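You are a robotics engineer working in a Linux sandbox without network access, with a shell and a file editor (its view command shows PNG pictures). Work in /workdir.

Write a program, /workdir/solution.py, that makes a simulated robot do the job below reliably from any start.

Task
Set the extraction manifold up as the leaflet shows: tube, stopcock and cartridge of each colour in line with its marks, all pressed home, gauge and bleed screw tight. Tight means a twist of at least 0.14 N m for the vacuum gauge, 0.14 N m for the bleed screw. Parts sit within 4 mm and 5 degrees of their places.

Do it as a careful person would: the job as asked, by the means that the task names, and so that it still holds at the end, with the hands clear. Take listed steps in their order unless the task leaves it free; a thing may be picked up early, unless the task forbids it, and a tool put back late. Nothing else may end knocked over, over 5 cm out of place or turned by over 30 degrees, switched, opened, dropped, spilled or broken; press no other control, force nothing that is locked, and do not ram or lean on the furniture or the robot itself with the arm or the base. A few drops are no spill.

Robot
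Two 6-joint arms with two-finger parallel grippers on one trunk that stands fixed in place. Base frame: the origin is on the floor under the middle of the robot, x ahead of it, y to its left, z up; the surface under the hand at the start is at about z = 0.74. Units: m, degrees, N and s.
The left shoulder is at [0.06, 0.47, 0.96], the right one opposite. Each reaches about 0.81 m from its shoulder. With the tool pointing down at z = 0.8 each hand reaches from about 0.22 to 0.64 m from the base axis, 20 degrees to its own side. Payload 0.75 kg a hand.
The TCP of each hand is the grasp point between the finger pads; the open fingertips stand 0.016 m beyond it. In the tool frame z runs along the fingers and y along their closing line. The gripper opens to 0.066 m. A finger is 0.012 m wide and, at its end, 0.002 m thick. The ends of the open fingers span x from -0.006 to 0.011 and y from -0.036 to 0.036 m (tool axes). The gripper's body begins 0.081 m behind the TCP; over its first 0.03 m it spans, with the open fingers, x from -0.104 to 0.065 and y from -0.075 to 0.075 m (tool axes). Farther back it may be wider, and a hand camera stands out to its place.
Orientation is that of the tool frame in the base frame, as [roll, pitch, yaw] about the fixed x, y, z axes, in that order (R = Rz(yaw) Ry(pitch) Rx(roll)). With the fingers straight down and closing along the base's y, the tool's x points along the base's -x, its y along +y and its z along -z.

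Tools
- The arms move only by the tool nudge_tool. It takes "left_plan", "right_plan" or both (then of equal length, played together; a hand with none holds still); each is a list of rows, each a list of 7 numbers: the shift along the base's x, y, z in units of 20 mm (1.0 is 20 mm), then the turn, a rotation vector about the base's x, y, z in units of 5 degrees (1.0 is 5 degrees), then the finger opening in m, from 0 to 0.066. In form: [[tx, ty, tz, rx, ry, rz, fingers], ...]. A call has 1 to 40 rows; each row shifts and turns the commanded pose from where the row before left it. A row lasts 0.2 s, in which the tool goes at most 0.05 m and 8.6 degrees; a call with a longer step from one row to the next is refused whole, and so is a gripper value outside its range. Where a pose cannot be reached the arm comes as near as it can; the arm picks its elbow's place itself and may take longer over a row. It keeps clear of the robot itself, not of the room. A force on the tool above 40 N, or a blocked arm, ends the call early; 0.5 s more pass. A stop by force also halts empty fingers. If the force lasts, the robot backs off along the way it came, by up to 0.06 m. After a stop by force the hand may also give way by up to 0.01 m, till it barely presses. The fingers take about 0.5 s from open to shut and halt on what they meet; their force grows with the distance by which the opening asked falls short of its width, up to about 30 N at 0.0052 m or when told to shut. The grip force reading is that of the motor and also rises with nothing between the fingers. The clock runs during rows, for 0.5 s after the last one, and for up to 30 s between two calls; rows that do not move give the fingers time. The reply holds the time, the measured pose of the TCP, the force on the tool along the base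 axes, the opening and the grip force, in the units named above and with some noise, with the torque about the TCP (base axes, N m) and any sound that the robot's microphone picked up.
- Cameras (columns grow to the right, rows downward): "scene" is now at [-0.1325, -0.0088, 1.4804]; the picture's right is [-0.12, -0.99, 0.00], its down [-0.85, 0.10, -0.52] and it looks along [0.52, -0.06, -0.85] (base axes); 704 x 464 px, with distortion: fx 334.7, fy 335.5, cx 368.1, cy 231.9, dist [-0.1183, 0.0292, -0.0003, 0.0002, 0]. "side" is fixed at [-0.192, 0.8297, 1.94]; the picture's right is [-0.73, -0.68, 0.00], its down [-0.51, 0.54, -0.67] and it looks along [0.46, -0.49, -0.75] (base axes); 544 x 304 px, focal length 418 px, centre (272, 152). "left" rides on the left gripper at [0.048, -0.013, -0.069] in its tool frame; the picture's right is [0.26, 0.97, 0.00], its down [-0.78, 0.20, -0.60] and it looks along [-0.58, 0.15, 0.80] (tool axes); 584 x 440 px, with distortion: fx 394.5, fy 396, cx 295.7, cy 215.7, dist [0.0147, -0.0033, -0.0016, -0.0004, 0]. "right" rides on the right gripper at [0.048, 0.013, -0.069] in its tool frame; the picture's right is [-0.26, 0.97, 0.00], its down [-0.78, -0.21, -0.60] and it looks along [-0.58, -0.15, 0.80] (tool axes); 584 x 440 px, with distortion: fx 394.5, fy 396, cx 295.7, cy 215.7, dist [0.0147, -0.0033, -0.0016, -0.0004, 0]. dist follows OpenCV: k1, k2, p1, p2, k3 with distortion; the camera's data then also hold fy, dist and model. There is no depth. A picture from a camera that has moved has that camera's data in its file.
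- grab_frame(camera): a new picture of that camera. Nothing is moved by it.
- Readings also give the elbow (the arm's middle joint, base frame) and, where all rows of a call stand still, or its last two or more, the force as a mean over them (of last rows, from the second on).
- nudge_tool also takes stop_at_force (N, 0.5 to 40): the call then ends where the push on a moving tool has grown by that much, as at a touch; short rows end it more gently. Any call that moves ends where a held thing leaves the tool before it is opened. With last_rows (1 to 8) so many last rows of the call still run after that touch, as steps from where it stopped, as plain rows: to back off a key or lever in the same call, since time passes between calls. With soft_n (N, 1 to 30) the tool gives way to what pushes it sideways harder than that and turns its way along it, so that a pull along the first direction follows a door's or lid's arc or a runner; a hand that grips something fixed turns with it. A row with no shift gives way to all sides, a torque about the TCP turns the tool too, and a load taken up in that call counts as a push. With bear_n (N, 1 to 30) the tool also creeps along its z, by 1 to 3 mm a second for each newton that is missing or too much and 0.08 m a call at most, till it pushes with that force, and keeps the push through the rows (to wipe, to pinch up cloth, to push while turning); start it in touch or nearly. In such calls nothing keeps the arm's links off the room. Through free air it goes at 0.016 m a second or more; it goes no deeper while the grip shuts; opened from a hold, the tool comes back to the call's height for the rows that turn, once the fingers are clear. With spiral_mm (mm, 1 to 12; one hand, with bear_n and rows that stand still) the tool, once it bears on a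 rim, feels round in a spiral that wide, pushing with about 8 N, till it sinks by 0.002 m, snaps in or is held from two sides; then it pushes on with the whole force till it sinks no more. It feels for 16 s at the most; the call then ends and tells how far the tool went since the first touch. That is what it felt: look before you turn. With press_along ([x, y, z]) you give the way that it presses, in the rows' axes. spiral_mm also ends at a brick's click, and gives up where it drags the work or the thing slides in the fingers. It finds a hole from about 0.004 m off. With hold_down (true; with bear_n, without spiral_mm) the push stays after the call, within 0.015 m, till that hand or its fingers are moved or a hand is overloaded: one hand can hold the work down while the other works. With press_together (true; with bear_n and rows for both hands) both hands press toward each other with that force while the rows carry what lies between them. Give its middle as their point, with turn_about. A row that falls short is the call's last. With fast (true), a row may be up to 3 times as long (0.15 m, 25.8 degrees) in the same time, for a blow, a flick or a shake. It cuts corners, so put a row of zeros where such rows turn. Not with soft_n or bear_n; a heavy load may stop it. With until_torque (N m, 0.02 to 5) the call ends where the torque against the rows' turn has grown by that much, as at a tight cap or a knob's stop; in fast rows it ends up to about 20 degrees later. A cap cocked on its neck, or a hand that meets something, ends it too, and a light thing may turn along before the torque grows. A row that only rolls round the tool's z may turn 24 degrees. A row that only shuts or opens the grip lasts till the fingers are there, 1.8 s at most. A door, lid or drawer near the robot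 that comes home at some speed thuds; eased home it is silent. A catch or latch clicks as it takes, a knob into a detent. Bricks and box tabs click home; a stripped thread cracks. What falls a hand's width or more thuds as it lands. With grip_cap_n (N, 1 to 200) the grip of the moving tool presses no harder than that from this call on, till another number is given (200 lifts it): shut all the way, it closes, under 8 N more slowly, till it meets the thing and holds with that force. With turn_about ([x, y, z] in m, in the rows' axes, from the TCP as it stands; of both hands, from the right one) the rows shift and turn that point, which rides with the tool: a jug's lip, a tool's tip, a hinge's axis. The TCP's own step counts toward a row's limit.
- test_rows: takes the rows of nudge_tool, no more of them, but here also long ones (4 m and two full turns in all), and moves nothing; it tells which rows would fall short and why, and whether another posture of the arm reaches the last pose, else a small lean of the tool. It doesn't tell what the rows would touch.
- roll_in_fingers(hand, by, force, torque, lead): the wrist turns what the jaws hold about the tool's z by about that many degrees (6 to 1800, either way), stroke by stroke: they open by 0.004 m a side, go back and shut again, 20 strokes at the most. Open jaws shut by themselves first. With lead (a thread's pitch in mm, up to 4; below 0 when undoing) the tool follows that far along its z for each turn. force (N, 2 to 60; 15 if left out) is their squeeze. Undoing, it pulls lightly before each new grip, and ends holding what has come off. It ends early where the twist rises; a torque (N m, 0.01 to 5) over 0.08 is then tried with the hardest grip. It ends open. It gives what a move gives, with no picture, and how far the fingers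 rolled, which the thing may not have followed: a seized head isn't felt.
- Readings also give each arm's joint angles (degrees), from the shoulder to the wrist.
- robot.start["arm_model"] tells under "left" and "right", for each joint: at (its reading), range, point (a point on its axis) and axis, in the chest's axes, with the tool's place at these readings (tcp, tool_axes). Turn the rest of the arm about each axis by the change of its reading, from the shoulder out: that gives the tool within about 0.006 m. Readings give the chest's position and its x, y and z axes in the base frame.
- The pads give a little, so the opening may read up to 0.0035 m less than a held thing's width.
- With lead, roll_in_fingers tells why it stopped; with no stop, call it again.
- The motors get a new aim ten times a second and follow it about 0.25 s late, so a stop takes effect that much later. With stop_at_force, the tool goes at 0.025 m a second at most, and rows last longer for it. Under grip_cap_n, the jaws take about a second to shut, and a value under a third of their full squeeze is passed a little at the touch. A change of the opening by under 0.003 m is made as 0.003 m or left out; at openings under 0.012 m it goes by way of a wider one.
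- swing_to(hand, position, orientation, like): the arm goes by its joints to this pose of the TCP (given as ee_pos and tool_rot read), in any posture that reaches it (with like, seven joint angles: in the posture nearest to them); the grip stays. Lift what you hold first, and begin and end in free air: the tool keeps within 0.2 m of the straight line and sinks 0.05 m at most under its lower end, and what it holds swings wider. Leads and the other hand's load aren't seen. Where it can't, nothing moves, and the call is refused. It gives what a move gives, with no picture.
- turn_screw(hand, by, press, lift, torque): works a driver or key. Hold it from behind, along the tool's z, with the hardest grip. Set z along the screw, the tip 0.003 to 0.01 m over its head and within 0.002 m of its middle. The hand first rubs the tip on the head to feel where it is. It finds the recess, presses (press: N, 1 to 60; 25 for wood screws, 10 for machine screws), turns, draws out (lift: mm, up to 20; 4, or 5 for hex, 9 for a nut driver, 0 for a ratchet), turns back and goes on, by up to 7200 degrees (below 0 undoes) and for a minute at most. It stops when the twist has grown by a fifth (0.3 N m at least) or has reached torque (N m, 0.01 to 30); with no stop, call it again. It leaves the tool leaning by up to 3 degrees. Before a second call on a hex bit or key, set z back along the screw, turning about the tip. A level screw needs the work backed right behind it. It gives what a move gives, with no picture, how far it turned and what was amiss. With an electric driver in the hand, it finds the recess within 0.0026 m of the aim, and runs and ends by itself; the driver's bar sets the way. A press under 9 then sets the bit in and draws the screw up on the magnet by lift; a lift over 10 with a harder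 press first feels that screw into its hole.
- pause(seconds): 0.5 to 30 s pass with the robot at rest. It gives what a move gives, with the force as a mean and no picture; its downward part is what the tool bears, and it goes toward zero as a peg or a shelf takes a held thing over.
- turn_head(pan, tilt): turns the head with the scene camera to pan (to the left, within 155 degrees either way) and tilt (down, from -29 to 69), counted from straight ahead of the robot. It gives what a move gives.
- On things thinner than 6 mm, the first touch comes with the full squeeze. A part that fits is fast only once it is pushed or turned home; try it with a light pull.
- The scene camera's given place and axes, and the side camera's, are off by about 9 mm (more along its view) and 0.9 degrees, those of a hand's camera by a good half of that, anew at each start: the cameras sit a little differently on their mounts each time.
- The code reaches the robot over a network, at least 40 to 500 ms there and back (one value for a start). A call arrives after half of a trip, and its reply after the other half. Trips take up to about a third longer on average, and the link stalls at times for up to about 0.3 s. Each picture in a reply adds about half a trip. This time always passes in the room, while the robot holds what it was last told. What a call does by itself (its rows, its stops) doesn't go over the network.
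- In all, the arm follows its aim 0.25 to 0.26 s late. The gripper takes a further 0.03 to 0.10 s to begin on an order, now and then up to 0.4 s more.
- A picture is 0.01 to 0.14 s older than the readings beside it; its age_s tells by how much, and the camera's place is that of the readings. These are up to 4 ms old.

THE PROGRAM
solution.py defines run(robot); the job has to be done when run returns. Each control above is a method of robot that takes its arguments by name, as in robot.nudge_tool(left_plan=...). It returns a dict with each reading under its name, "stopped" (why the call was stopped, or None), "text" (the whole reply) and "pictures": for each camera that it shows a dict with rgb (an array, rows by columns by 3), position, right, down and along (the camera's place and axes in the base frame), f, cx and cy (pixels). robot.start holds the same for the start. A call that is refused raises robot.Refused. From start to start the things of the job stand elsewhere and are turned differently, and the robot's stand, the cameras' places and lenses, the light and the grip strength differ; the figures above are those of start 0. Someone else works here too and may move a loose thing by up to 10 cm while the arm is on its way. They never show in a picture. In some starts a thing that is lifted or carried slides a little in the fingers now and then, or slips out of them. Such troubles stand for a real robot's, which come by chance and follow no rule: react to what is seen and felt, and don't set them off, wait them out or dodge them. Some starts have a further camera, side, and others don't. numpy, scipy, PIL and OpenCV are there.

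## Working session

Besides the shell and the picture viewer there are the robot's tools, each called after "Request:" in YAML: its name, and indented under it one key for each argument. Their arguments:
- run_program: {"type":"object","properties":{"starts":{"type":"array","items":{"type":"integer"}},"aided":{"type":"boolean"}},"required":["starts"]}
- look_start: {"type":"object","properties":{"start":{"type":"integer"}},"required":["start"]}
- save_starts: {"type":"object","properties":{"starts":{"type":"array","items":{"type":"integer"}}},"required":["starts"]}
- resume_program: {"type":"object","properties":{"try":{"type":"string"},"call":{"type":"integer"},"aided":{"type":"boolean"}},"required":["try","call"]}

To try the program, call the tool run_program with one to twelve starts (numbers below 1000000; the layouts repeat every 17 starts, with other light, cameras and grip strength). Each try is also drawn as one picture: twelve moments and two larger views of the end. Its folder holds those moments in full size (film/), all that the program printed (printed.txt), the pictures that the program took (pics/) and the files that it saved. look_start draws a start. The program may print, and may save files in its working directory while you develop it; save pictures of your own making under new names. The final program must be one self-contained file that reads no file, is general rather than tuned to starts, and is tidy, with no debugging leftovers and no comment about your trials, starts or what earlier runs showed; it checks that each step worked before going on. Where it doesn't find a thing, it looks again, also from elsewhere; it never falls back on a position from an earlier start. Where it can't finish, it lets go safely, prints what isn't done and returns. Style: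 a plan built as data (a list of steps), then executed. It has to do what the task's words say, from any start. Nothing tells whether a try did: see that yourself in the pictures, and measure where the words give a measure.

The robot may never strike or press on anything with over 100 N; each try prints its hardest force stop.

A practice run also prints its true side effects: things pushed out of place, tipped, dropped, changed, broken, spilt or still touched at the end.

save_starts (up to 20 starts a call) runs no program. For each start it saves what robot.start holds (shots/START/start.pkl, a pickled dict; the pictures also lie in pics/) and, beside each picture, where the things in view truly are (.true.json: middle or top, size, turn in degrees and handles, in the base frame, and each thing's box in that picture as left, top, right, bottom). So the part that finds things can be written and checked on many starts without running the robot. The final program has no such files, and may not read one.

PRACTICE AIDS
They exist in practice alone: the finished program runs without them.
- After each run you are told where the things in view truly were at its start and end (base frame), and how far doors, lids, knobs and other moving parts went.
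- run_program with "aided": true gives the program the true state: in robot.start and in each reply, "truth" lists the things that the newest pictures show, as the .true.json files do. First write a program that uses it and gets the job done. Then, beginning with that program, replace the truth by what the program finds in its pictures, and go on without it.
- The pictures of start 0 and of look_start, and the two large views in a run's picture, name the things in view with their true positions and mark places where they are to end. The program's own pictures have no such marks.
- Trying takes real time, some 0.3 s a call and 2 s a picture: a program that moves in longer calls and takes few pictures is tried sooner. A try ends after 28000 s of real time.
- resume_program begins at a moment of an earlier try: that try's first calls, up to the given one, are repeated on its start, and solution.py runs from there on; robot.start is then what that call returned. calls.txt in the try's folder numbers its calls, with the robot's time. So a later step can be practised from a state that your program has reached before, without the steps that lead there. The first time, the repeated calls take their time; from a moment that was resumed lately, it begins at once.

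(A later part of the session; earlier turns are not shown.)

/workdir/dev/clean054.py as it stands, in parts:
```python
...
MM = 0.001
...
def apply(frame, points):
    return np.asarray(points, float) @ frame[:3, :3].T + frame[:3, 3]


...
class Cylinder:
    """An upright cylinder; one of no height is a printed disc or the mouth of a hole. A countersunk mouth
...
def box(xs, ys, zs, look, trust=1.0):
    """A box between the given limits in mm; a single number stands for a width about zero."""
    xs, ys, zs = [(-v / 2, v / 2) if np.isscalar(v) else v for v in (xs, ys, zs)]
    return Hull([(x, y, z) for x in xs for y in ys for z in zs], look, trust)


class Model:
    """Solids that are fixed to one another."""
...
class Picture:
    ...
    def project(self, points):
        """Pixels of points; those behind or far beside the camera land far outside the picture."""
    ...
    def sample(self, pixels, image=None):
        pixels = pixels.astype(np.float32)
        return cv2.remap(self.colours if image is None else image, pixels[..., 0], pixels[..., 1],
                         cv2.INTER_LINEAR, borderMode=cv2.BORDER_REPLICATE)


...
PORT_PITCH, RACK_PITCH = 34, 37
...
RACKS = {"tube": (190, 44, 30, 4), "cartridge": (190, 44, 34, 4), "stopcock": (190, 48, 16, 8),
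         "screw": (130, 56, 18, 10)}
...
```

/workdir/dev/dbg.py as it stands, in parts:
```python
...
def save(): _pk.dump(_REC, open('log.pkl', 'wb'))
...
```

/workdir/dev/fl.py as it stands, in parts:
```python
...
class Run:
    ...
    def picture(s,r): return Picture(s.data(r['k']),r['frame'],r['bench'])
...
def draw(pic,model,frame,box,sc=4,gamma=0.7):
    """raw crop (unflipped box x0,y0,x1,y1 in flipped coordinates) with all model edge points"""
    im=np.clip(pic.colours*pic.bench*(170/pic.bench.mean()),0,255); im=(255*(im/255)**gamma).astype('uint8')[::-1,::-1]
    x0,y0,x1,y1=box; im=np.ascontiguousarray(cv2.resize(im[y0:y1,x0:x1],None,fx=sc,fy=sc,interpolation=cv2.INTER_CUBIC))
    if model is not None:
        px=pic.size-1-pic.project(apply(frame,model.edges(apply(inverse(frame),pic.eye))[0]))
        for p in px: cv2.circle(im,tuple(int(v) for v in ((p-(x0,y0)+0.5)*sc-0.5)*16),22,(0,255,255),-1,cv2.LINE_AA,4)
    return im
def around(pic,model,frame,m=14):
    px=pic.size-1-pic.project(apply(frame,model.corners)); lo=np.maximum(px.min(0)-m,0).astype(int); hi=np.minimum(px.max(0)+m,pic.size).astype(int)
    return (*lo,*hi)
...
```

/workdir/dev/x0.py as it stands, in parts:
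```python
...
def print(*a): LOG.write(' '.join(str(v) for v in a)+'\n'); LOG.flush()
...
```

View /tmp/a.png

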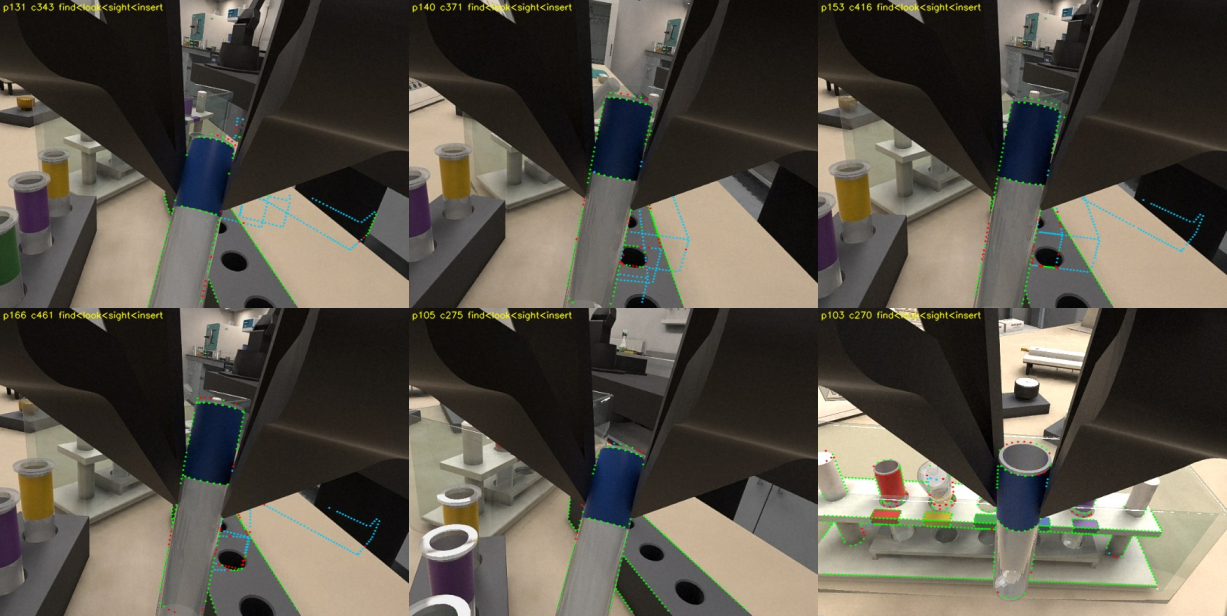

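```bash
cd /workdir/dev; cat p4_things.py | sed -n 1,204p
```

```text
# ----------------------------------------------------------------------------------------------
# The things on the bench (sizes in mm; each has its origin under its middle)
# ----------------------------------------------------------------------------------------------

Part = namedtuple("Part", "kind colour")
GAUGE, BLEED = Part("gauge", "black"), Part("bleed screw", "brass")
PORT_PITCH, RACK_PITCH = 34, 37
THREAD_X, THREAD_START, THREAD_END = 116, 48.5, 42.3
SEATS = {"tube": 4, "gauge": THREAD_START, "bleed screw": THREAD_START, "stopcock": 42, "cartridge": 70}
BANDS = {"tube": 62, "cartridge": 59, "stopcock": 17}
TANK_FLOOR, TANK_RIM, LID_LEGS, LID_TOP, CARRIER_TOP = 6, 95, 28, 50, 51
STACKING = {"tank": 0.0, "carrier": TANK_FLOOR * MM, "lid": (TANK_RIM - LID_LEGS) * MM}


def seat_at(x, z, yaw=0):
    return planar(x * MM, 0, yaw, z * MM)


def seat_of(part, seat):
    """The inverse of seat_at; only a stopcock has a direction."""
    return seat[0, 3] / MM, seat[2, 3] / MM, yaw_of(seat) * (part.kind == "stopcock")


def seat_for(part):
    """Where a part belongs, on the carrier or on the lid."""
    x = (COLOURS.index(part.colour) - 2) * PORT_PITCH if part.kind in BANDS else THREAD_X * (1 - 2 * (part == GAUGE))
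    return seat_at(x, SEATS[part.kind])


def part_solids(part, x=0, z=0, yaw=0):
    """The solids of a small part whose lowest point is at x, z. What stands high on the lid is no guide
    to the lid's pose."""
    def ring(diameter, bottom, top, look, trust=1.0):
        return Cylinder(x, 0, diameter, z + bottom, z + top, look, trust * (z <= SEATS["stopcock"]))

    if part.kind == "tube":
        return [ring(15, 2, 8, "clear", 0), ring(16, 8, 50, "clear", 0.5), ring(16, 50, 73.5, part.colour),
                ring(16, 73.5, 75, "clear", 0.2)]
    if part.kind == "cartridge":
        return [ring(4, 0, 10, "clear", 0.3), ring(16, 12, 46, "clear", 0.5), ring(16, 46, 72, part.colour),
                ring(20, 72.5, 74, "clear", 0.2)]
    if part.kind == "stopcock":
        handle = [box(2.8, (-14.6, -10.7), (10.4, 25.5), part.colour), box(6, (-10.7, 0), (15, 21), part.colour, 0)]
        return [ring(4, 0, 8, "white", 0.3), ring(12, 8, 26, part.colour), ring(12, 26, 36, "white"),
                *[Hull(apply(seat_at(x, z, yaw), s.corners) / MM, s.look, s.trust) for s in handle]]
    stem = [ring(8, 0, 8, "brass", 0), ring(13, 8, 17, "brass", 0)]
    if part.kind == "gauge":
        return stem + [ring(40, 17, 34, "black"), ring(37.5, 34, 35, "black"), ring(35.8, 35, 35, "white")]
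    return stem + [ring(25.6, 17, 28.3, "brass"), ring(24.6, 28.3, 29, "brass")]


class Thing:
    """Something that stands on the bench, with the small parts that it holds."""

    def __init__(self, name, size, solids, probes, walls=None):
        self.name, self.size, self.solids, self.own_probes = name, size, solids, probes
        self.walls = walls
        self.holds = {}
        self.frame = None
        self.stack = [self]
        self._models = {}

    @property
    def is_rack(self):
        return self.name.endswith("rack")

    @property
    def bulk(self):
        """What a hand must keep clear of."""
        return self.walls or self.model

    def outline(self, margin=0.0):
        """The corners of its footprint, in its own axes."""
        half = np.array(self.size[:2]) * MM / 2 + margin
        return np.array([(x * half[0], y * half[1], 0) for x, y in ((1, 1), (-1, 1), (-1, -1), (1, -1))])

    @property
    def model(self):
        key = frozenset(self.holds.items())
        if key not in self._models:
            parts = [solid for part, seat in self.holds.items() for solid in part_solids(part, *seat)]
            self._models[key] = Model(self.solids + parts)
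        return self._models[key]

    @property
    def probes(self):
        """Points of the thing, with the kind of surface that shows there."""
        marks = {kind: (height, "vivid") for kind, height in BANDS.items()}
        marks.update({"gauge": (35, "white"), "bleed screw": (27, "yellow")})
        return self.own_probes + [(x, 0, z + marks[part.kind][0], marks[part.kind][1], 2)
                                  for part, (x, z, *_) in self.holds.items()]

    def move_to(self, frame):
        """Shifts and turns it on the map, with all that it stands on or that stands on it."""
        change = frame @ inverse(self.frame)
        for thing in self.stack:
            x, y, _ = apply(change, thing.frame[:3, 3])
            thing.frame = planar(x, y, yaw_of(change), thing.frame[2, 3]) @ pose(rotation=thing.frame[:3, :3])

    def carry(self, thing):
        thing.stack = self.stack
        self.stack.append(thing)

    @contextmanager
    def lacking(self, part):
        """Leaves one part out for a while."""
        holds, self.holds = self.holds, {other: seat for other, seat in self.holds.items() if other != part}
        try:
            yield
        finally:
            self.holds = holds

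    def seat(self, part):
        return seat_at(*self.holds[part])


def grid(xs, ys, zs, kind, weight=1.0):
    return [(x, y, z, kind, weight) for x in xs for y in ys for z in zs]


def make_tank():
    """Each glass surface tints what lies behind it, so the tank is made of thin sheets."""
    def sheet(level):
        return level - 0.05, level

    solids = [box(279.4, 77.4, (-2, TANK_RIM), "glass edges"), box(268.4, 66, (7, TANK_RIM), "glass edges"),
              box(268.4, 66, sheet(7), "glass", 0)]
    for side in (1, -1):
        for x, y, bottom in ((139.7, 38.7, -2), (134.2, 33, 7)):
            solids += [box(2 * x, sheet(side * y), (bottom, TANK_RIM), "glass", 0),
                       box(sheet(side * x), 2 * y, (bottom, TANK_RIM), "glass", 0)]
        solids += [box(279.4, (side * 33, side * 38.7), sheet(TANK_RIM), "glass", 0),
                   box((side * 134.2, side * 139.7), 66, sheet(TANK_RIM), "glass", 0)]
    probes = grid((-132, -90, -45, 0, 45, 90, 132), (-33, 33), (8, 48, 87), "tinted")
    walls = [box(280, (side * 33, side * 39), (0, TANK_RIM), "glass", 0) for side in (1, -1)]
    walls += [box((side * 134, side * 140), 78, (0, TANK_RIM), "glass", 0) for side in (1, -1)]
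    return Thing("tank", (280, 78, TANK_RIM), solids, probes, Model(walls))


def make_carrier():
    solids = [box(265, 62.5, (0, 3), "white"), box(244, 38, (45, CARRIER_TOP), "white"),
              box(172, 30, (3, 17), "grey", 0)]
    solids += [Cylinder(side * 108, 0, 14, 3, 84, "white") for side in (1, -1)]
    probes = grid((-112, -88, -51, -17, 17, 51, 88, 112), (-13, 0, 13), (CARRIER_TOP,), "white", 0.4)
    probes += grid((-125, 125), (-24, 24), (4,), "white", 0.5)
    for index, colour in enumerate(COLOURS):
        x = (index - 2) * PORT_PITCH
        solids += [Cylinder(x, 0, 17.5, CARRIER_TOP, CARRIER_TOP, "grey", 0.4),
                   box((x - 9, x + 9), (-19.1, -11.5), (45, CARRIER_TOP + 0.1), colour)]
        probes += [(x, -15, CARRIER_TOP, colour, 2), (x, 0, CARRIER_TOP, "dark", 0.6)]
    return Thing("carrier", (265, 62, 84), solids, probes)


def make_lid():
    solids = [box(280, 78, (30, 38), "white"), box(279, 77, (LID_LEGS, 30), "black", 0),
              box(265, 26, (38, LID_TOP), "white"), box((132, 152), 6, (41, 47), "brass", 0)]
    solids += [Cylinder(x, y, 8, 1, LID_LEGS, "black", 0.5) for x in (-129, 129) for y in (-28, 28)]
    solids += [Cylinder(x, 0, 11, LID_TOP, LID_TOP, "grey", 0.5) for x in (-THREAD_X, THREAD_X)]
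    probes = grid((-130, -95, 95, 130), (-30, 30), (38,), "white") + grid((-51, -17, 17, 51), (0, 30), (44,), "white")
    for index, colour in enumerate(COLOURS):
        x = (index - 2) * PORT_PITCH
        solids += [Cylinder(x, -26, 16.8, 38, 38, colour),
                   Cylinder(x, 0, 4.3, LID_TOP - 1.3, LID_TOP - 1.3, "dark", 2, 3)]
        probes.append((x, -26, 38, colour, 3))
    return Thing("lid", (304, 78, LID_TOP), solids, probes)


def make_leaflet():
    """A board that leans back from the front edge of its footprint."""
    board = Hull([(x, y, z) for x in (-212, 212) for y, z in ((-80, 0), (80, 257), (80, 0))], "white", 0)
    probes = []
    for share in (0.04, 0.3, 0.6, 0.96):
        y, z = 160 * share - 80, round(257 * share)
        probes += grid((-200, -140, -70, 0, 70, 140, 200), (y,), (z,), "white")
        probes += grid((-226, 226), (y,), (z,), "white", -1)
    probes += grid((-200, -100, 0, 100, 200), (-92,), (0,), "white", -1)
    probes += grid((-200, -100, 0, 100, 200), (88,), (272,), "white", -1)
    return Thing("leaflet", (424, 160, 257), [board], probes)


def make_stray(part):
    """A small part on its own; its one probe is the middle of its colour."""
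    height = {**BANDS, "gauge": 26, "bleed screw": 20}[part.kind]
    stray = Thing(f"{part.colour} {part.kind}", (40, 40, 75), [], [(0, 0, height, part.colour, 1)])
    stray.holds = {part: (0, 0)}
    return stray


# For each kind of rack: its length, width and height, and how high above the bench its parts stand.
RACKS = {"tube": (190, 44, 30, 4), "cartridge": (190, 44, 34, 4), "stopcock": (190, 48, 16, 8),
         "screw": (130, 56, 18, 10)}


def make_rack(kind, colours=COLOURS):
    length, width, height, foot = RACKS[kind]
    xs, ys = np.linspace(-1, 1, 6) * (length / 2 - 6), (6 - width / 2, width / 2 - 6)
    probes = grid(xs, ys, (3, height), "dark", 0.5)
    probes += grid((-length / 2 - 12, length / 2 + 12), (0,), (height // 2,), "dark", -1)
    rack = Thing(kind + " rack", (length, width, height), [box(length, width, (0, height), "dark")], probes)
    if kind == "screw":
        rack.holds = {BLEED: (-33, foot), GAUGE: (33, foot)}
    else:
        rack.holds = {Part(kind, colour): ((index - 2) * RACK_PITCH, foot) for index, colour in enumerate(colours)}
    return rack
```

```bash
cd /workdir/dev; cat p2_solids.py
```

```text
# ----------------------------------------------------------------------------------------------
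# Solid models
# ----------------------------------------------------------------------------------------------

# How each material looks, as a multiple of the bench's red, green and blue, and how opaque it is.
LOOKS = {
    "white": (1.20, 1.27, 1.42, 1.0),
    "grey": (0.60, 0.63, 0.70, 1.0),
    "dark": (0.41, 0.45, 0.54, 1.0),
    "black": (0.22, 0.23, 0.27, 1.0),
    "finger": (0.16, 0.17, 0.19, 1.0),
    "brass": (0.80, 0.62, 0.17, 1.0),
    "clear": (0.62, 0.68, 0.78, 0.65),
    "glass": (0.62, 0.82, 0.85, 0.14),
    "glass edges": (1.0, 1.0, 1.0, 0.0),
    "red": (1.10, 0.38, 0.40, 1.0),
    "yellow": (1.30, 1.18, 0.40, 1.0),
    "green": (0.42, 0.88, 0.60, 1.0),
    "blue": (0.42, 0.65, 1.38, 1.0),
    "purple": (0.72, 0.52, 1.18, 1.0),
}
SIDE_LIGHT = np.array([0.56, 0.53, 0.48])
EDGE_SPACING = 1.25 * MM


class Hull:
    """A convex solid with flat faces. trust tells how far a fit may rely on its edges."""

    through = 0

    def __init__(self, corners, look, trust=1.0):
        self.corners, self.look, self.trust = np.array(corners, float) * MM, look, trust
        hull = ConvexHull(self.corners)
        self.planes = hull.equations[np.unique(hull.equations.round(5), axis=0, return_index=True)[1]]
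        self.lines = sorted(
            tuple(sorted(set(hull.simplices[face]) & set(hull.simplices[other])))
            for face, others in enumerate(hull.neighbors) for other in others
            if face < other and hull.equations[face, :3] @ hull.equations[other, :3] < 0.95)

    def edges(self):
        points, tangents = [], []
        for first, second in self.lines:
            start, span = self.corners[first], self.corners[second] - self.corners[first]
            count = int(np.linalg.norm(span) / EDGE_SPACING - 0.33)
            points.append(start + np.outer((np.arange(count) + 1) / (count + 1), span))
            tangents.append(np.tile(unit(span), (count, 1)))
        return np.vstack(points), np.vstack(tangents)


class Cylinder:
    """An upright cylinder; one of no height is a printed disc or the mouth of a hole. A countersunk mouth
    shows through the last few mm of what lies over it."""

    def __init__(self, x, y, diameter, bottom, top, look, trust=1.0, through=0):
        self.flat, self.through = top == bottom, through * MM
        top += 0.05 * self.flat
        self.shape = np.array([x, y, diameter / 2, bottom, top]) * MM
        self.look, self.trust = look, trust
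        x, y, radius = x * MM, y * MM, diameter / 2 * MM
        self.corners = np.array([(x + radius * np.cos(a), y + radius * np.sin(a), z * MM)
                                 for a in np.arange(8) * np.pi / 4 for z in (bottom, top)])

    def edges(self):
        x, y, radius, bottom, top = self.shape
        count = 24 if radius > 5.3 * MM else 12
        angles = np.arange(count) * 2 * np.pi / count
        outward = np.column_stack([np.cos(angles), np.sin(angles), 0 * angles])
        heights = (top,) if self.flat else (bottom, top)
        return (np.vstack([(x, y, z) + radius * outward for z in heights]),
                np.vstack([np.cross(UP, outward)] * len(heights)))

    def outline(self, eye):
        """Points on the two lines that bound the cylinder as seen from the eye."""
        x, y, radius, bottom, top = self.shape
        count = int((top - bottom) / (1.5 * MM) - 0.33)
        toward = np.arctan2(eye[1] - y, eye[0] - x)
        spread = np.arccos(min(1.0, radius / (np.hypot(eye[0] - x, eye[1] - y) + 1e-9)))
        return np.array([(x + radius * np.cos(a), y + radius * np.sin(a), z)
                         for a in (toward - spread, toward + spread)
                         for z in np.linspace(bottom, top, max(count, 0) + 2)[1:-1]]).reshape(-1, 3)


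def box(xs, ys, zs, look, trust=1.0):
    """A box between the given limits in mm; a single number stands for a width about zero."""
    xs, ys, zs = [(-v / 2, v / 2) if np.isscalar(v) else v for v in (xs, ys, zs)]
    return Hull([(x, y, z) for x in xs for y in ys for z in zs], look, trust)


class Model:
    """Solids that are fixed to one another."""

    def __init__(self, solids):
        self.solids = solids
        self.rounds = [s for s in solids if isinstance(s, Cylinder)]
        hulls = [s for s in solids if isinstance(s, Hull)]
        self.shapes = np.array([s.shape for s in self.rounds]).reshape(-1, 5)
        most = max([len(s.planes) for s in hulls], default=1)
        self.planes = np.array([np.resize(s.planes, (most, 4)) for s in hulls]).reshape(-1, most, 4)
        self.looks = np.array([LOOKS[s.look] for s in self.rounds + hulls])
        self.corners = np.vstack([s.corners for s in solids])
        self.fixed_edges = [(*s.edges(), s) for s in solids if s.trust]
        self.marks = np.array([s.corners.mean(0) for s in solids if s.look in COLOURS and s.trust]).reshape(-1, 3)

    def edges(self, eye):
        """Points, tangents, trust and glassiness of all edges that may show from the eye."""
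        found = list(self.fixed_edges)
        for solid in self.rounds:
            if solid.trust:
                points = solid.outline(eye)
                found.append((points, np.tile(UP, (len(points), 1)), solid))
        counts = [len(f[0]) for f in found]
        return (np.vstack([f[0] + f[2].through * unit(eye - f[0]) for f in found]), np.vstack([f[1] for f in found]),
                np.repeat([f[2].trust for f in found], counts),
                np.repeat([f[2].look.startswith("glass") for f in found], counts))

    def gap(self, points):
        """How far each point is from the nearest solid, at least."""
        sideways = np.linalg.norm(points[:, None, :2] - self.shapes[:, :2], axis=2) - self.shapes[:, 2]
        rounds = np.maximum(sideways, np.maximum(self.shapes[:, 3] - points[:, 2:], points[:, 2:] - self.shapes[:, 4]))
        hulls = (self.planes[..., :3] @ points.T + self.planes[..., 3:]).max(1).T
        return np.hstack([rounds, hulls]).min(1)

    def hits(self, eye, rays, up=UP):
        """Distance to each solid along each ray (infinite for a miss), and whether it is hit from above."""
        with np.errstate(divide="ignore", invalid="ignore"):
            offset = eye[:2] - self.shapes[:, :2]
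            flat = (rays[:, :2] ** 2).sum(1)[:, None] + 1e-12
            half = rays[:, :2] @ offset.T
            root = np.sqrt(half ** 2 - flat * ((offset ** 2).sum(1) - self.shapes[:, 2] ** 2))
            low, high = [(self.shapes[:, k] - eye[2]) / rays[:, 2:] for k in (3, 4)]
            side, cap = (-half - root) / flat, np.minimum(low, high)
            enter, leave = np.maximum(side, cap), np.minimum((-half + root) / flat, np.maximum(low, high))
            round_hits = np.where((enter < leave) & (enter > 0), enter, np.inf) - [s.through for s in self.rounds]
            round_tops = (cap > side) & (rays[:, 2:] < 0)
            slope = (rays @ self.planes[..., :3].reshape(-1, 3).T).reshape(len(rays), *self.planes.shape[:2])
            reach = -(self.planes[..., :3] @ eye + self.planes[..., 3]) / slope
            entries = np.where(slope < 0, reach, -np.inf)
            enter, leave = entries.max(2), np.where(slope > 0, reach, np.inf).min(2)
            hull_hits = np.where((enter < leave) & (enter > 0), enter, np.inf)
            hull_tops = (self.planes[..., :3] @ up)[np.arange(len(self.planes)), entries.argmax(2)] > 0.8
        return np.hstack([round_hits, hull_hits]), np.hstack([round_tops, hull_tops])


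def lowest(model, frame):
    return apply(frame, model.corners)[:, 2].min()


def trace(scene, eye, rays, reach=None):
    """The colour that each ray meets in a scene of (model, pose) pairs, and how much light gets
    as far as reach."""
    distances, tops, looks = [], [], []
    for model, frame in scene:
        distance, top = model.hits(apply(inverse(frame), eye), rays @ frame[:3, :3], frame[2, :3])
        met = np.isfinite(distance).any(0)
        distances.append(distance[:, met])
        tops.append(top[:, met])
        looks.append(model.looks[met])
    distances, tops, looks = np.hstack(distances), np.hstack(tops), np.vstack(looks)
    order = np.argsort(distances, 1)[:, :9]
    distances, tops = np.take_along_axis(distances, order, 1), np.take_along_axis(tops, order, 1)
    opacity = looks[order, 3] * np.isfinite(distances)
    colours = looks[order, :3] * np.where((tops | (opacity < 1))[..., None], 1.0, SIDE_LIGHT)
    through = np.cumprod(np.column_stack([np.ones(len(rays)), 1 - opacity]), 1)
    colour = (colours * (opacity * through[:, :-1])[..., None]).sum(1) + through[:, -1:]
    if reach is None:
        return colour
    return colour, np.prod(1 - opacity * (distances < reach[:, None] - 0.4 * MM), 1)
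```

```bash
cd /workdir/dev; cat > t110.py <<'EOF'
from fl import *
L=Run('053_start'+sys.argv[1])
print(L.fits[0].keys())
out=[]
for kind in ('tube','stopcock','cartridge','screw'):
    rs=[r for r in L.fits if 'sight<fetch' in r['who'] and r['model'].solids[0].look=='dark' and abs(np.ptp(r['model'].solids[0].corners[:,2])/MM-RACKS[kind][2])<0.1]
    r=rs[-1]; pic=L.picture(r); l,w,h,f=RACKS[kind]
    xs=(-33,33) if kind=='screw' else (np.arange(5)-2)*RACK_PITCH
    d={'tube':17.5,'cartridge':17.5,'stopcock':5,'screw':9}[kind]
    m=Model([box(l,w,(0,h),'dark')]+[Cylinder(x,0,d,h,h,'black') for x in xs])
    fr=r['fit']
    b=around(pic,m,fr); b=(b[0],b[1],min(b[2],b[0]+400),b[3])
    im=draw(pic,m,fr,b,3); out.append(im)
    px=pic.project(apply(fr,np.array([(x,0,h) for x in xs])*MM)); print(kind,pic.sample(px[None])[0].round(2).tolist())
H=max(i.shape[1] for i in out); 
Image.fromarray(np.vstack([np.pad(i,((0,0),(0,H-i.shape[1]),(0,0))) for i in out])).save('/tmp/a.png')
EOF
ls /workdir/runs | grep 053 | tr '\n' ' '; python t110.py 100
```

```text
053_start100 053_start101 053_start102 053_start103 053_start104 053_start105 053_start106 053_start107 053_start108 053_start109 053_start110 053_start111 dict_keys(['n', 'k', 'call', 'who', 'frame', 'bench', 'model', 'others', 'guess', 'a', 'kw', 'result', 'truth'])Traceback (most recent call last):
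  File "/workdir/dev/t110.py", line 6, in <module>
    rs=[r for r in L.fits if 'sight<fetch' in r['who'] and r['model'].solids[0].look=='dark' and abs(np.ptp(r['model'].solids[0].corners[:,2])/MM-RACKS[kind][2])<0.1]
                                              ~^^^^^^^
KeyError: 'who'
```

```bash
cd /workdir/dev; cat dbg.py | head -150; cat drun.py
```

```text
import pickle as _pk, time as _time, os as _os, sys as _sys
np.set_printoptions(precision=3, suppress=True, linewidth=200)
Cylinder.through = 0
_LOG = open('log.txt', 'w'); _REC = []; _S = {'n': 0, 'calls': 0, 'clock': 0.0, 'grabs': 0}
def log(*a): _LOG.write('[%d %.0fs] ' % (_S['calls'], _S['clock']) + ' '.join(str(v) for v in a) + '\n'); _LOG.flush()
def rec(tag, r): _REC.append((tag, r))
def save(): _pk.dump(_REC, open('log.pkl', 'wb'))
def fmt(f): return '(%.1f %.1f %.1f|%.1f %.1f %.1f)' % (*f[:3, 3] * 1e3, *np.degrees(turn_vector(f[:3, :3])))
def _who():
    f, o = _sys._getframe(2), []
    while f and len(o) < 4:
        if f.f_code.co_name[0] not in '<_' and f.f_code.co_name not in ('send', 'glide', 'reach', 'run', 'fit_at'): o.append(f.f_code.co_name)
        f = f.f_back
    return '<'.join(o)
_fit0 = Fit.__init__
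def _fit(self, picture, model, others, guess, *a, **k):
    _fit0(self, picture, model, others, guess, *a, **k)
    if not hasattr(picture, 'n'): _S['n'] += 1; picture.n = _S['n']; picture.drawn = []
    m = self.matches; who = _who()
    if 'make_out' in who: return
    log('   fit p%d %s s%.2f w%.2f d%.2f n%d ch' % (picture.n, who, self.support, self.weakest, self.doubt * 1e3, m.count), (self.change[:3] * 1e3).round(1), np.degrees(self.change[3:]).round(1))
    if 'read_rack' not in who and 'make_out' not in who: _REC.append(dict(n=picture.n, k=_S['grabs'] - 1, call=_S['calls'], who=who, frame=picture.frame.copy(), bench=picture.bench, model=model, others=others, guess=guess, a=a, kw=k, result=self.frame, truth=_S.get('last', {}).get('truth')))
    if 'read_rack' in who and self.support < 0.75: return
    e, q = self._nearest(m.predict(self.frame), 1.0)
    picture.drawn.append((picture.project(apply(self.frame, m.points)), e, q))
    im = np.clip(picture.colours * picture.bench * (170 / picture.bench.mean()), 0, 255).astype('uint8')
    for px, e, q in picture.drawn:
        for p, ee, qq in zip(px, e, q):
            cv2.circle(im, tuple(int(v) for v in np.clip(p, -99, 999) * 16), 12, (0, 255, 0) if abs(ee) < 1.5 and qq > 0.12 else (255, 0, 0) if qq > 0.12 else (0, 200, 255), -1, cv2.LINE_AA, 4)
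    im = np.ascontiguousarray(im[::-1, ::-1, ::-1]); cv2.putText(im, 'p%d c%d %s' % (picture.n, _S['calls'], who), (4, 14), 0, 0.42, (0, 255, 255), 1, cv2.LINE_AA)
    cv2.imwrite('p%03d.jpg' % picture.n, im, [1, 88])
Fit.__init__ = _fit
class Spy:
    def __init__(self, robot): self._r = robot
    def __getattr__(self, name):
        f = getattr(self._r, name)
        if name in ('start', 'Refused'): return f
        def call(*a, **k):
            plan = next((x for x in k if x.endswith('_plan')), None); left = _S.get('drop')
            if plan and left is not None and plan[:-5] == _S['dropper'] and k[plan][0][6] == 0:
                rows = k[plan]; _S['drop'] -= len(rows)
                if _S['drop'] < 0:
                    _S['drop'] = None; wide = min(_S['held'] + 0.012, 0.066)
                    f(**{plan: rows[:left] + [[*w[:6], wide] for w in rows[left:left + 2]][:40 - left]}); _S['calls'] += 1
                    r = dict(f(**{plan: [[0.0] * 7]}), stopped='forced drop'); _S['calls'] += 1; _S['last'] = r; log('FORCED DROP')
                    return r
            r = f(*a, **k); _S['calls'] += 1; _S['clock'] = r.get('clock', _S['clock']); _S['last'] = r
            _S['grabs'] += name == 'grab_frame'
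            if name == 'grab_frame' and 'heard' in r['text']: log('GRAB HEARD', [l for l in r['text'].split('\n') if 'heard' in l])
            if name != 'grab_frame':
                h = 'left' if 'left_plan' in k or k.get('hand') == 'left' else 'right'; rows = k.get(h + '_plan', [])
                o = {x: v for x, v in k.items() if not x.endswith('plan')}
                extra = [l[:150] for l in dict.fromkeys(r['text'].split('\n')) if not l.startswith(('left_', 'right_', 'clock', 'chest', 'head', 'left joints', 'right joints', 'stops so far'))]
                log('   ', name[:5], h[0], len(rows), _who(), o or '', 'F', np.array(r[h + '_contact_force']), 'w%.1f' % (r[h + '_grip_width'] * 1e3), 'z%.1f' % (r[h + '_ee_pos'][2] * 1e3), *extra)
            return r
        return call
_glide0 = Arm.glide
def _glide(self, *t, **k):
    r = _glide0(self, *t, **k); e = self.tool[:3, 3] - t[-1][:3, 3]
    log('      miss', (e * 1e3).round(1), np.degrees(turn_vector(self.tool[:3, :3] @ t[-1][:3, :3].T)).round(1), *(('sag', np.degrees(self.sag).round(2), 'play', np.degrees(self.play).round(2)) if _S.get('kf') else ()))
    return r
Arm.glide = _glide
def truth(*names):
    for t in _S['last'].get('truth', []):
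        if any(n.replace(' tube', ' collection').replace('black ', '').replace('brass ', '').replace(' cartridge', ' ') in t['name'] and n.split()[-1] in t['name'] for n in names): log('   TRUE', t['name'], *[t.get(k) for k in ('centre', 'yaw', 'tilt', 'foot_top_z')])

def rel(a, b):
    b = b.replace(' tube', ' collection')
    T = [[t for t in _S['last'].get('truth', []) if n in t['name']] for n in (a, b)]
    if T[0] and T[1]:
        p, q = T[0][0], T[1][0]; f = planar(*p['centre'][:2], p['yaw'], BENCH)
        log('   TRUE', b, 'in', a, (apply(inverse(f), q['centre']) * 1e3).round(1), 'yaw', wrap(q['yaw'] - p['yaw']), 'tilts', p.get('tilt'), q.get('tilt'), 'foot', q['foot_top_z'], 'base', p['centre'], p['yaw'])
    else: log('   TRUE unseen', a, b)

DROPS = {}
def random_drops(robot, n, kinds):
    g = np.random.default_rng(int(abs(robot.start['left_ee_pos'][0] * 1e4 + robot.start['right_ee_pos'][1] * 3e5)))
    for kind in g.choice(kinds, n, replace=n > len(kinds)):
        DROPS.setdefault(g.choice(COLOURS) + ' ' + kind if kind in BANDS else str(kind), []).append(int(g.integers(4, 27)))
    log('DROPS', DROPS)
_close0 = Fitter.close_on
def _close(self, name, *a):
    _close0(self, name, *a); _S['held'] = self.width; todo = DROPS.get(name)
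    if todo and 'tighten' not in _who() + _sys._getframe(1).f_code.co_name: _S['drop'], _S['dropper'] = todo.pop(0), self.side
Fitter.close_on = _close
_let0 = Fitter.let_go
def _let(self, *a, **k): _S['drop'] = None; _let0(self, *a, **k)
Fitter.let_go = _let
_make0 = make_out
def make_out(bench, views):
    frame = _make0(bench, views); st = bench.stray
    _REC.append(dict(n=-2, ks=[v.k for v in views], frames=[v.picture.frame for v in views], bench=views[0].picture.bench, scenes=[v.scene for v in views], name=st.name, part=next(iter(st.holds), None), result=frame, call=_S['calls'], truth=_S['last'].get('truth'), things=[(t.name, t.frame, dict(t.holds)) for t in bench.things], ground=bench.ground))
    return frame
_sur0 = Surplus.__init__
def _sur(self, *a, **k): _sur0(self, *a, **k); self.k = _S['grabs'] - 1
Surplus.__init__ = _sur
class _P(_pk.Pickler):
    def persistent_id(self, o):
        if isinstance(o, Spy): return 'robot'
        if isinstance(o, type) and globals().get(o.__name__) is o: return o.__name__
def checkpoint(crew):
    _P(open('ck%d.pkl' % _S['calls'], 'wb')).dump((crew, dict(_S, last={})))
    log('CK', _S['calls'], 'step', _S['step'])
KNOCK = {}
_vant0 = Hand.vantage
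def _vant(self, hover, place):
    view, over = _vant0(self, hover, place); e = self.load and self.choice.errand
    if e and e.name in KNOCK and not e.target.is_rack:
        h = (self.bench.tank.frame[2, 3] + TANK_RIM * MM - KNOCK[e.name] * MM) - (over @ self.load.grip)[2, 3]
        view, over = lift(h) @ view, lift(h) @ over
        if _sys._getframe(1).f_code.co_name == 'descend': log('KNOCK', KNOCK.pop(e.name))
    return view, over
Hand.vantage = _vant
FAIL = {}
_ins0 = Fitter.insert
def _ins(self, target, seat):
    key = self.choice.errand.name + ('/rack' if target.is_rack else '')
    if FAIL.get(key): FAIL[key] -= 1; raise Trouble('forced failure ' + key)
    return _ins0(self, target, seat)
Fitter.insert = _ins
def restore(robot):
    class U(_pk.Unpickler):
        def persistent_load(self, p): return robot if p == 'robot' else globals()[p]
    crew, s = U(open(RESUME, 'rb')).load(); _S.update(s, grabs=0); b = crew.bench
    for h in crew.hands: h.__dict__.setdefault('drags', [4.0])
    if hasattr(b, 'bare'): b.ground = cv2.erode(b.bare, np.ones((5, 5))); crew.aside = []
    b.__dict__.setdefault('stray', None); crew.swings = list(getattr(crew, 'swings', (-15, 75, -35, 35, -75, 15))); crew.__dict__.setdefault('mapped', True)
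    for t in b.things: t._models = {}
    for h in crew.hands:
        if h.linkage.limits[4, 0] < 0: h.linkage.limits += np.radians([8, -8]); h.linkage.limits[3], h.linkage.limits[4, 0] = np.radians((-120, 120)), np.radians(10)
    return crew
def _alarm(*a): raise RuntimeError('watchdog')
def run(robot):
    import signal; signal.signal(signal.SIGALRM, _alarm); signal.alarm(int(WATCH))
    robot = Spy(robot); crew = restore(robot) if RESUME else Crew(robot); first = _S.get('step', 0); trouble = None
    if RANDOM: random_drops(robot, *RANDOM)
    if RESUME: c = make_carrier(); crew.bench.carrier.solids, crew.bench.carrier.own_probes, crew.bench.carrier._models = c.solids, c.own_probes, {}
    h = crew.holder
    if h and h.width < 3 * MM:
        e, h.load, h.choice = h.choice.errand, None, None; crew.bench.lose(e.source, e.part, h.tool[:3, 3]); trouble = Trouble('old drop')
    for i, (words, step, *args) in list(enumerate(PLAN))[first:LAST]:
        _S['step'] = i; log('######', i, words); checkpoint(crew)
        for attempt in range(TRIES):
            try:
                if trouble: crew.recover(trouble)
                trouble = None; step(crew, *args); break
            except Trouble as t:
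                trouble = t; log('TROUBLE', type(t).__name__, t, '@', _tb()); checkpoint(crew)
            except Exception:
                log('CRASH', repr(_sys.exc_info()[1]), _tb()); print('crashed in', words); _dump(); return
        else: print('failed in', words, trouble); _dump(); return
    _dump(); log('DONE')
def _tb():
    import traceback; return '<'.join('%s:%d' % (f.name, f.lineno) for f in traceback.extract_tb(_sys.exc_info()[2])[:0:-1])
def _dump(): _P(open('fits.pkl', 'wb')).dump(_REC)
```

```bash
cd /workdir/dev; sed -i "s/if 'sight<fetch' in r\['who'\]/if 'sight<fetch' in r.get('who','')/; s/r\['fit'\]/r['result']/; /fits\[0\].keys/d" t110.py; python t110.py 100
```

```text
tube [[0.03999999910593033, 0.03999999910593033, 0.05000000074505806], [0.019999999552965164, 0.019999999552965164, 0.029999999329447746], [0.10000000149011612, 0.10999999940395355, 0.12999999523162842], [0.49000000953674316, 0.2800000011920929, 0.30000001192092896], [0.3100000023841858, 0.3100000023841858, 0.33000001311302185]]
stopcock [[0.019999999552965164, 0.029999999329447746, 0.03999999910593033], [0.46000000834465027, 0.2800000011920929, 0.75], [0.009999999776482582, 0.019999999552965164, 0.019999999552965164], [0.019999999552965164, 0.029999999329447746, 0.029999999329447746], [0.029999999329447746, 0.03999999910593033, 0.03999999910593033]]
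cartridge [[0.009999999776482582, 0.009999999776482582, 0.019999999552965164], [0.44999998807907104, 0.4399999976158142, 0.5099999904632568], [0.029999999329447746, 0.029999999329447746, 0.03999999910593033], [0.05000000074505806, 0.05000000074505806, 0.03999999910593033], [0.1599999964237213, 0.17000000178813934, 0.1599999964237213]]
screw [[0.5, 0.38999998569488525, 0.10000000149011612], [0.019999999552965164, 0.019999999552965164, 0.029999999329447746]]
```

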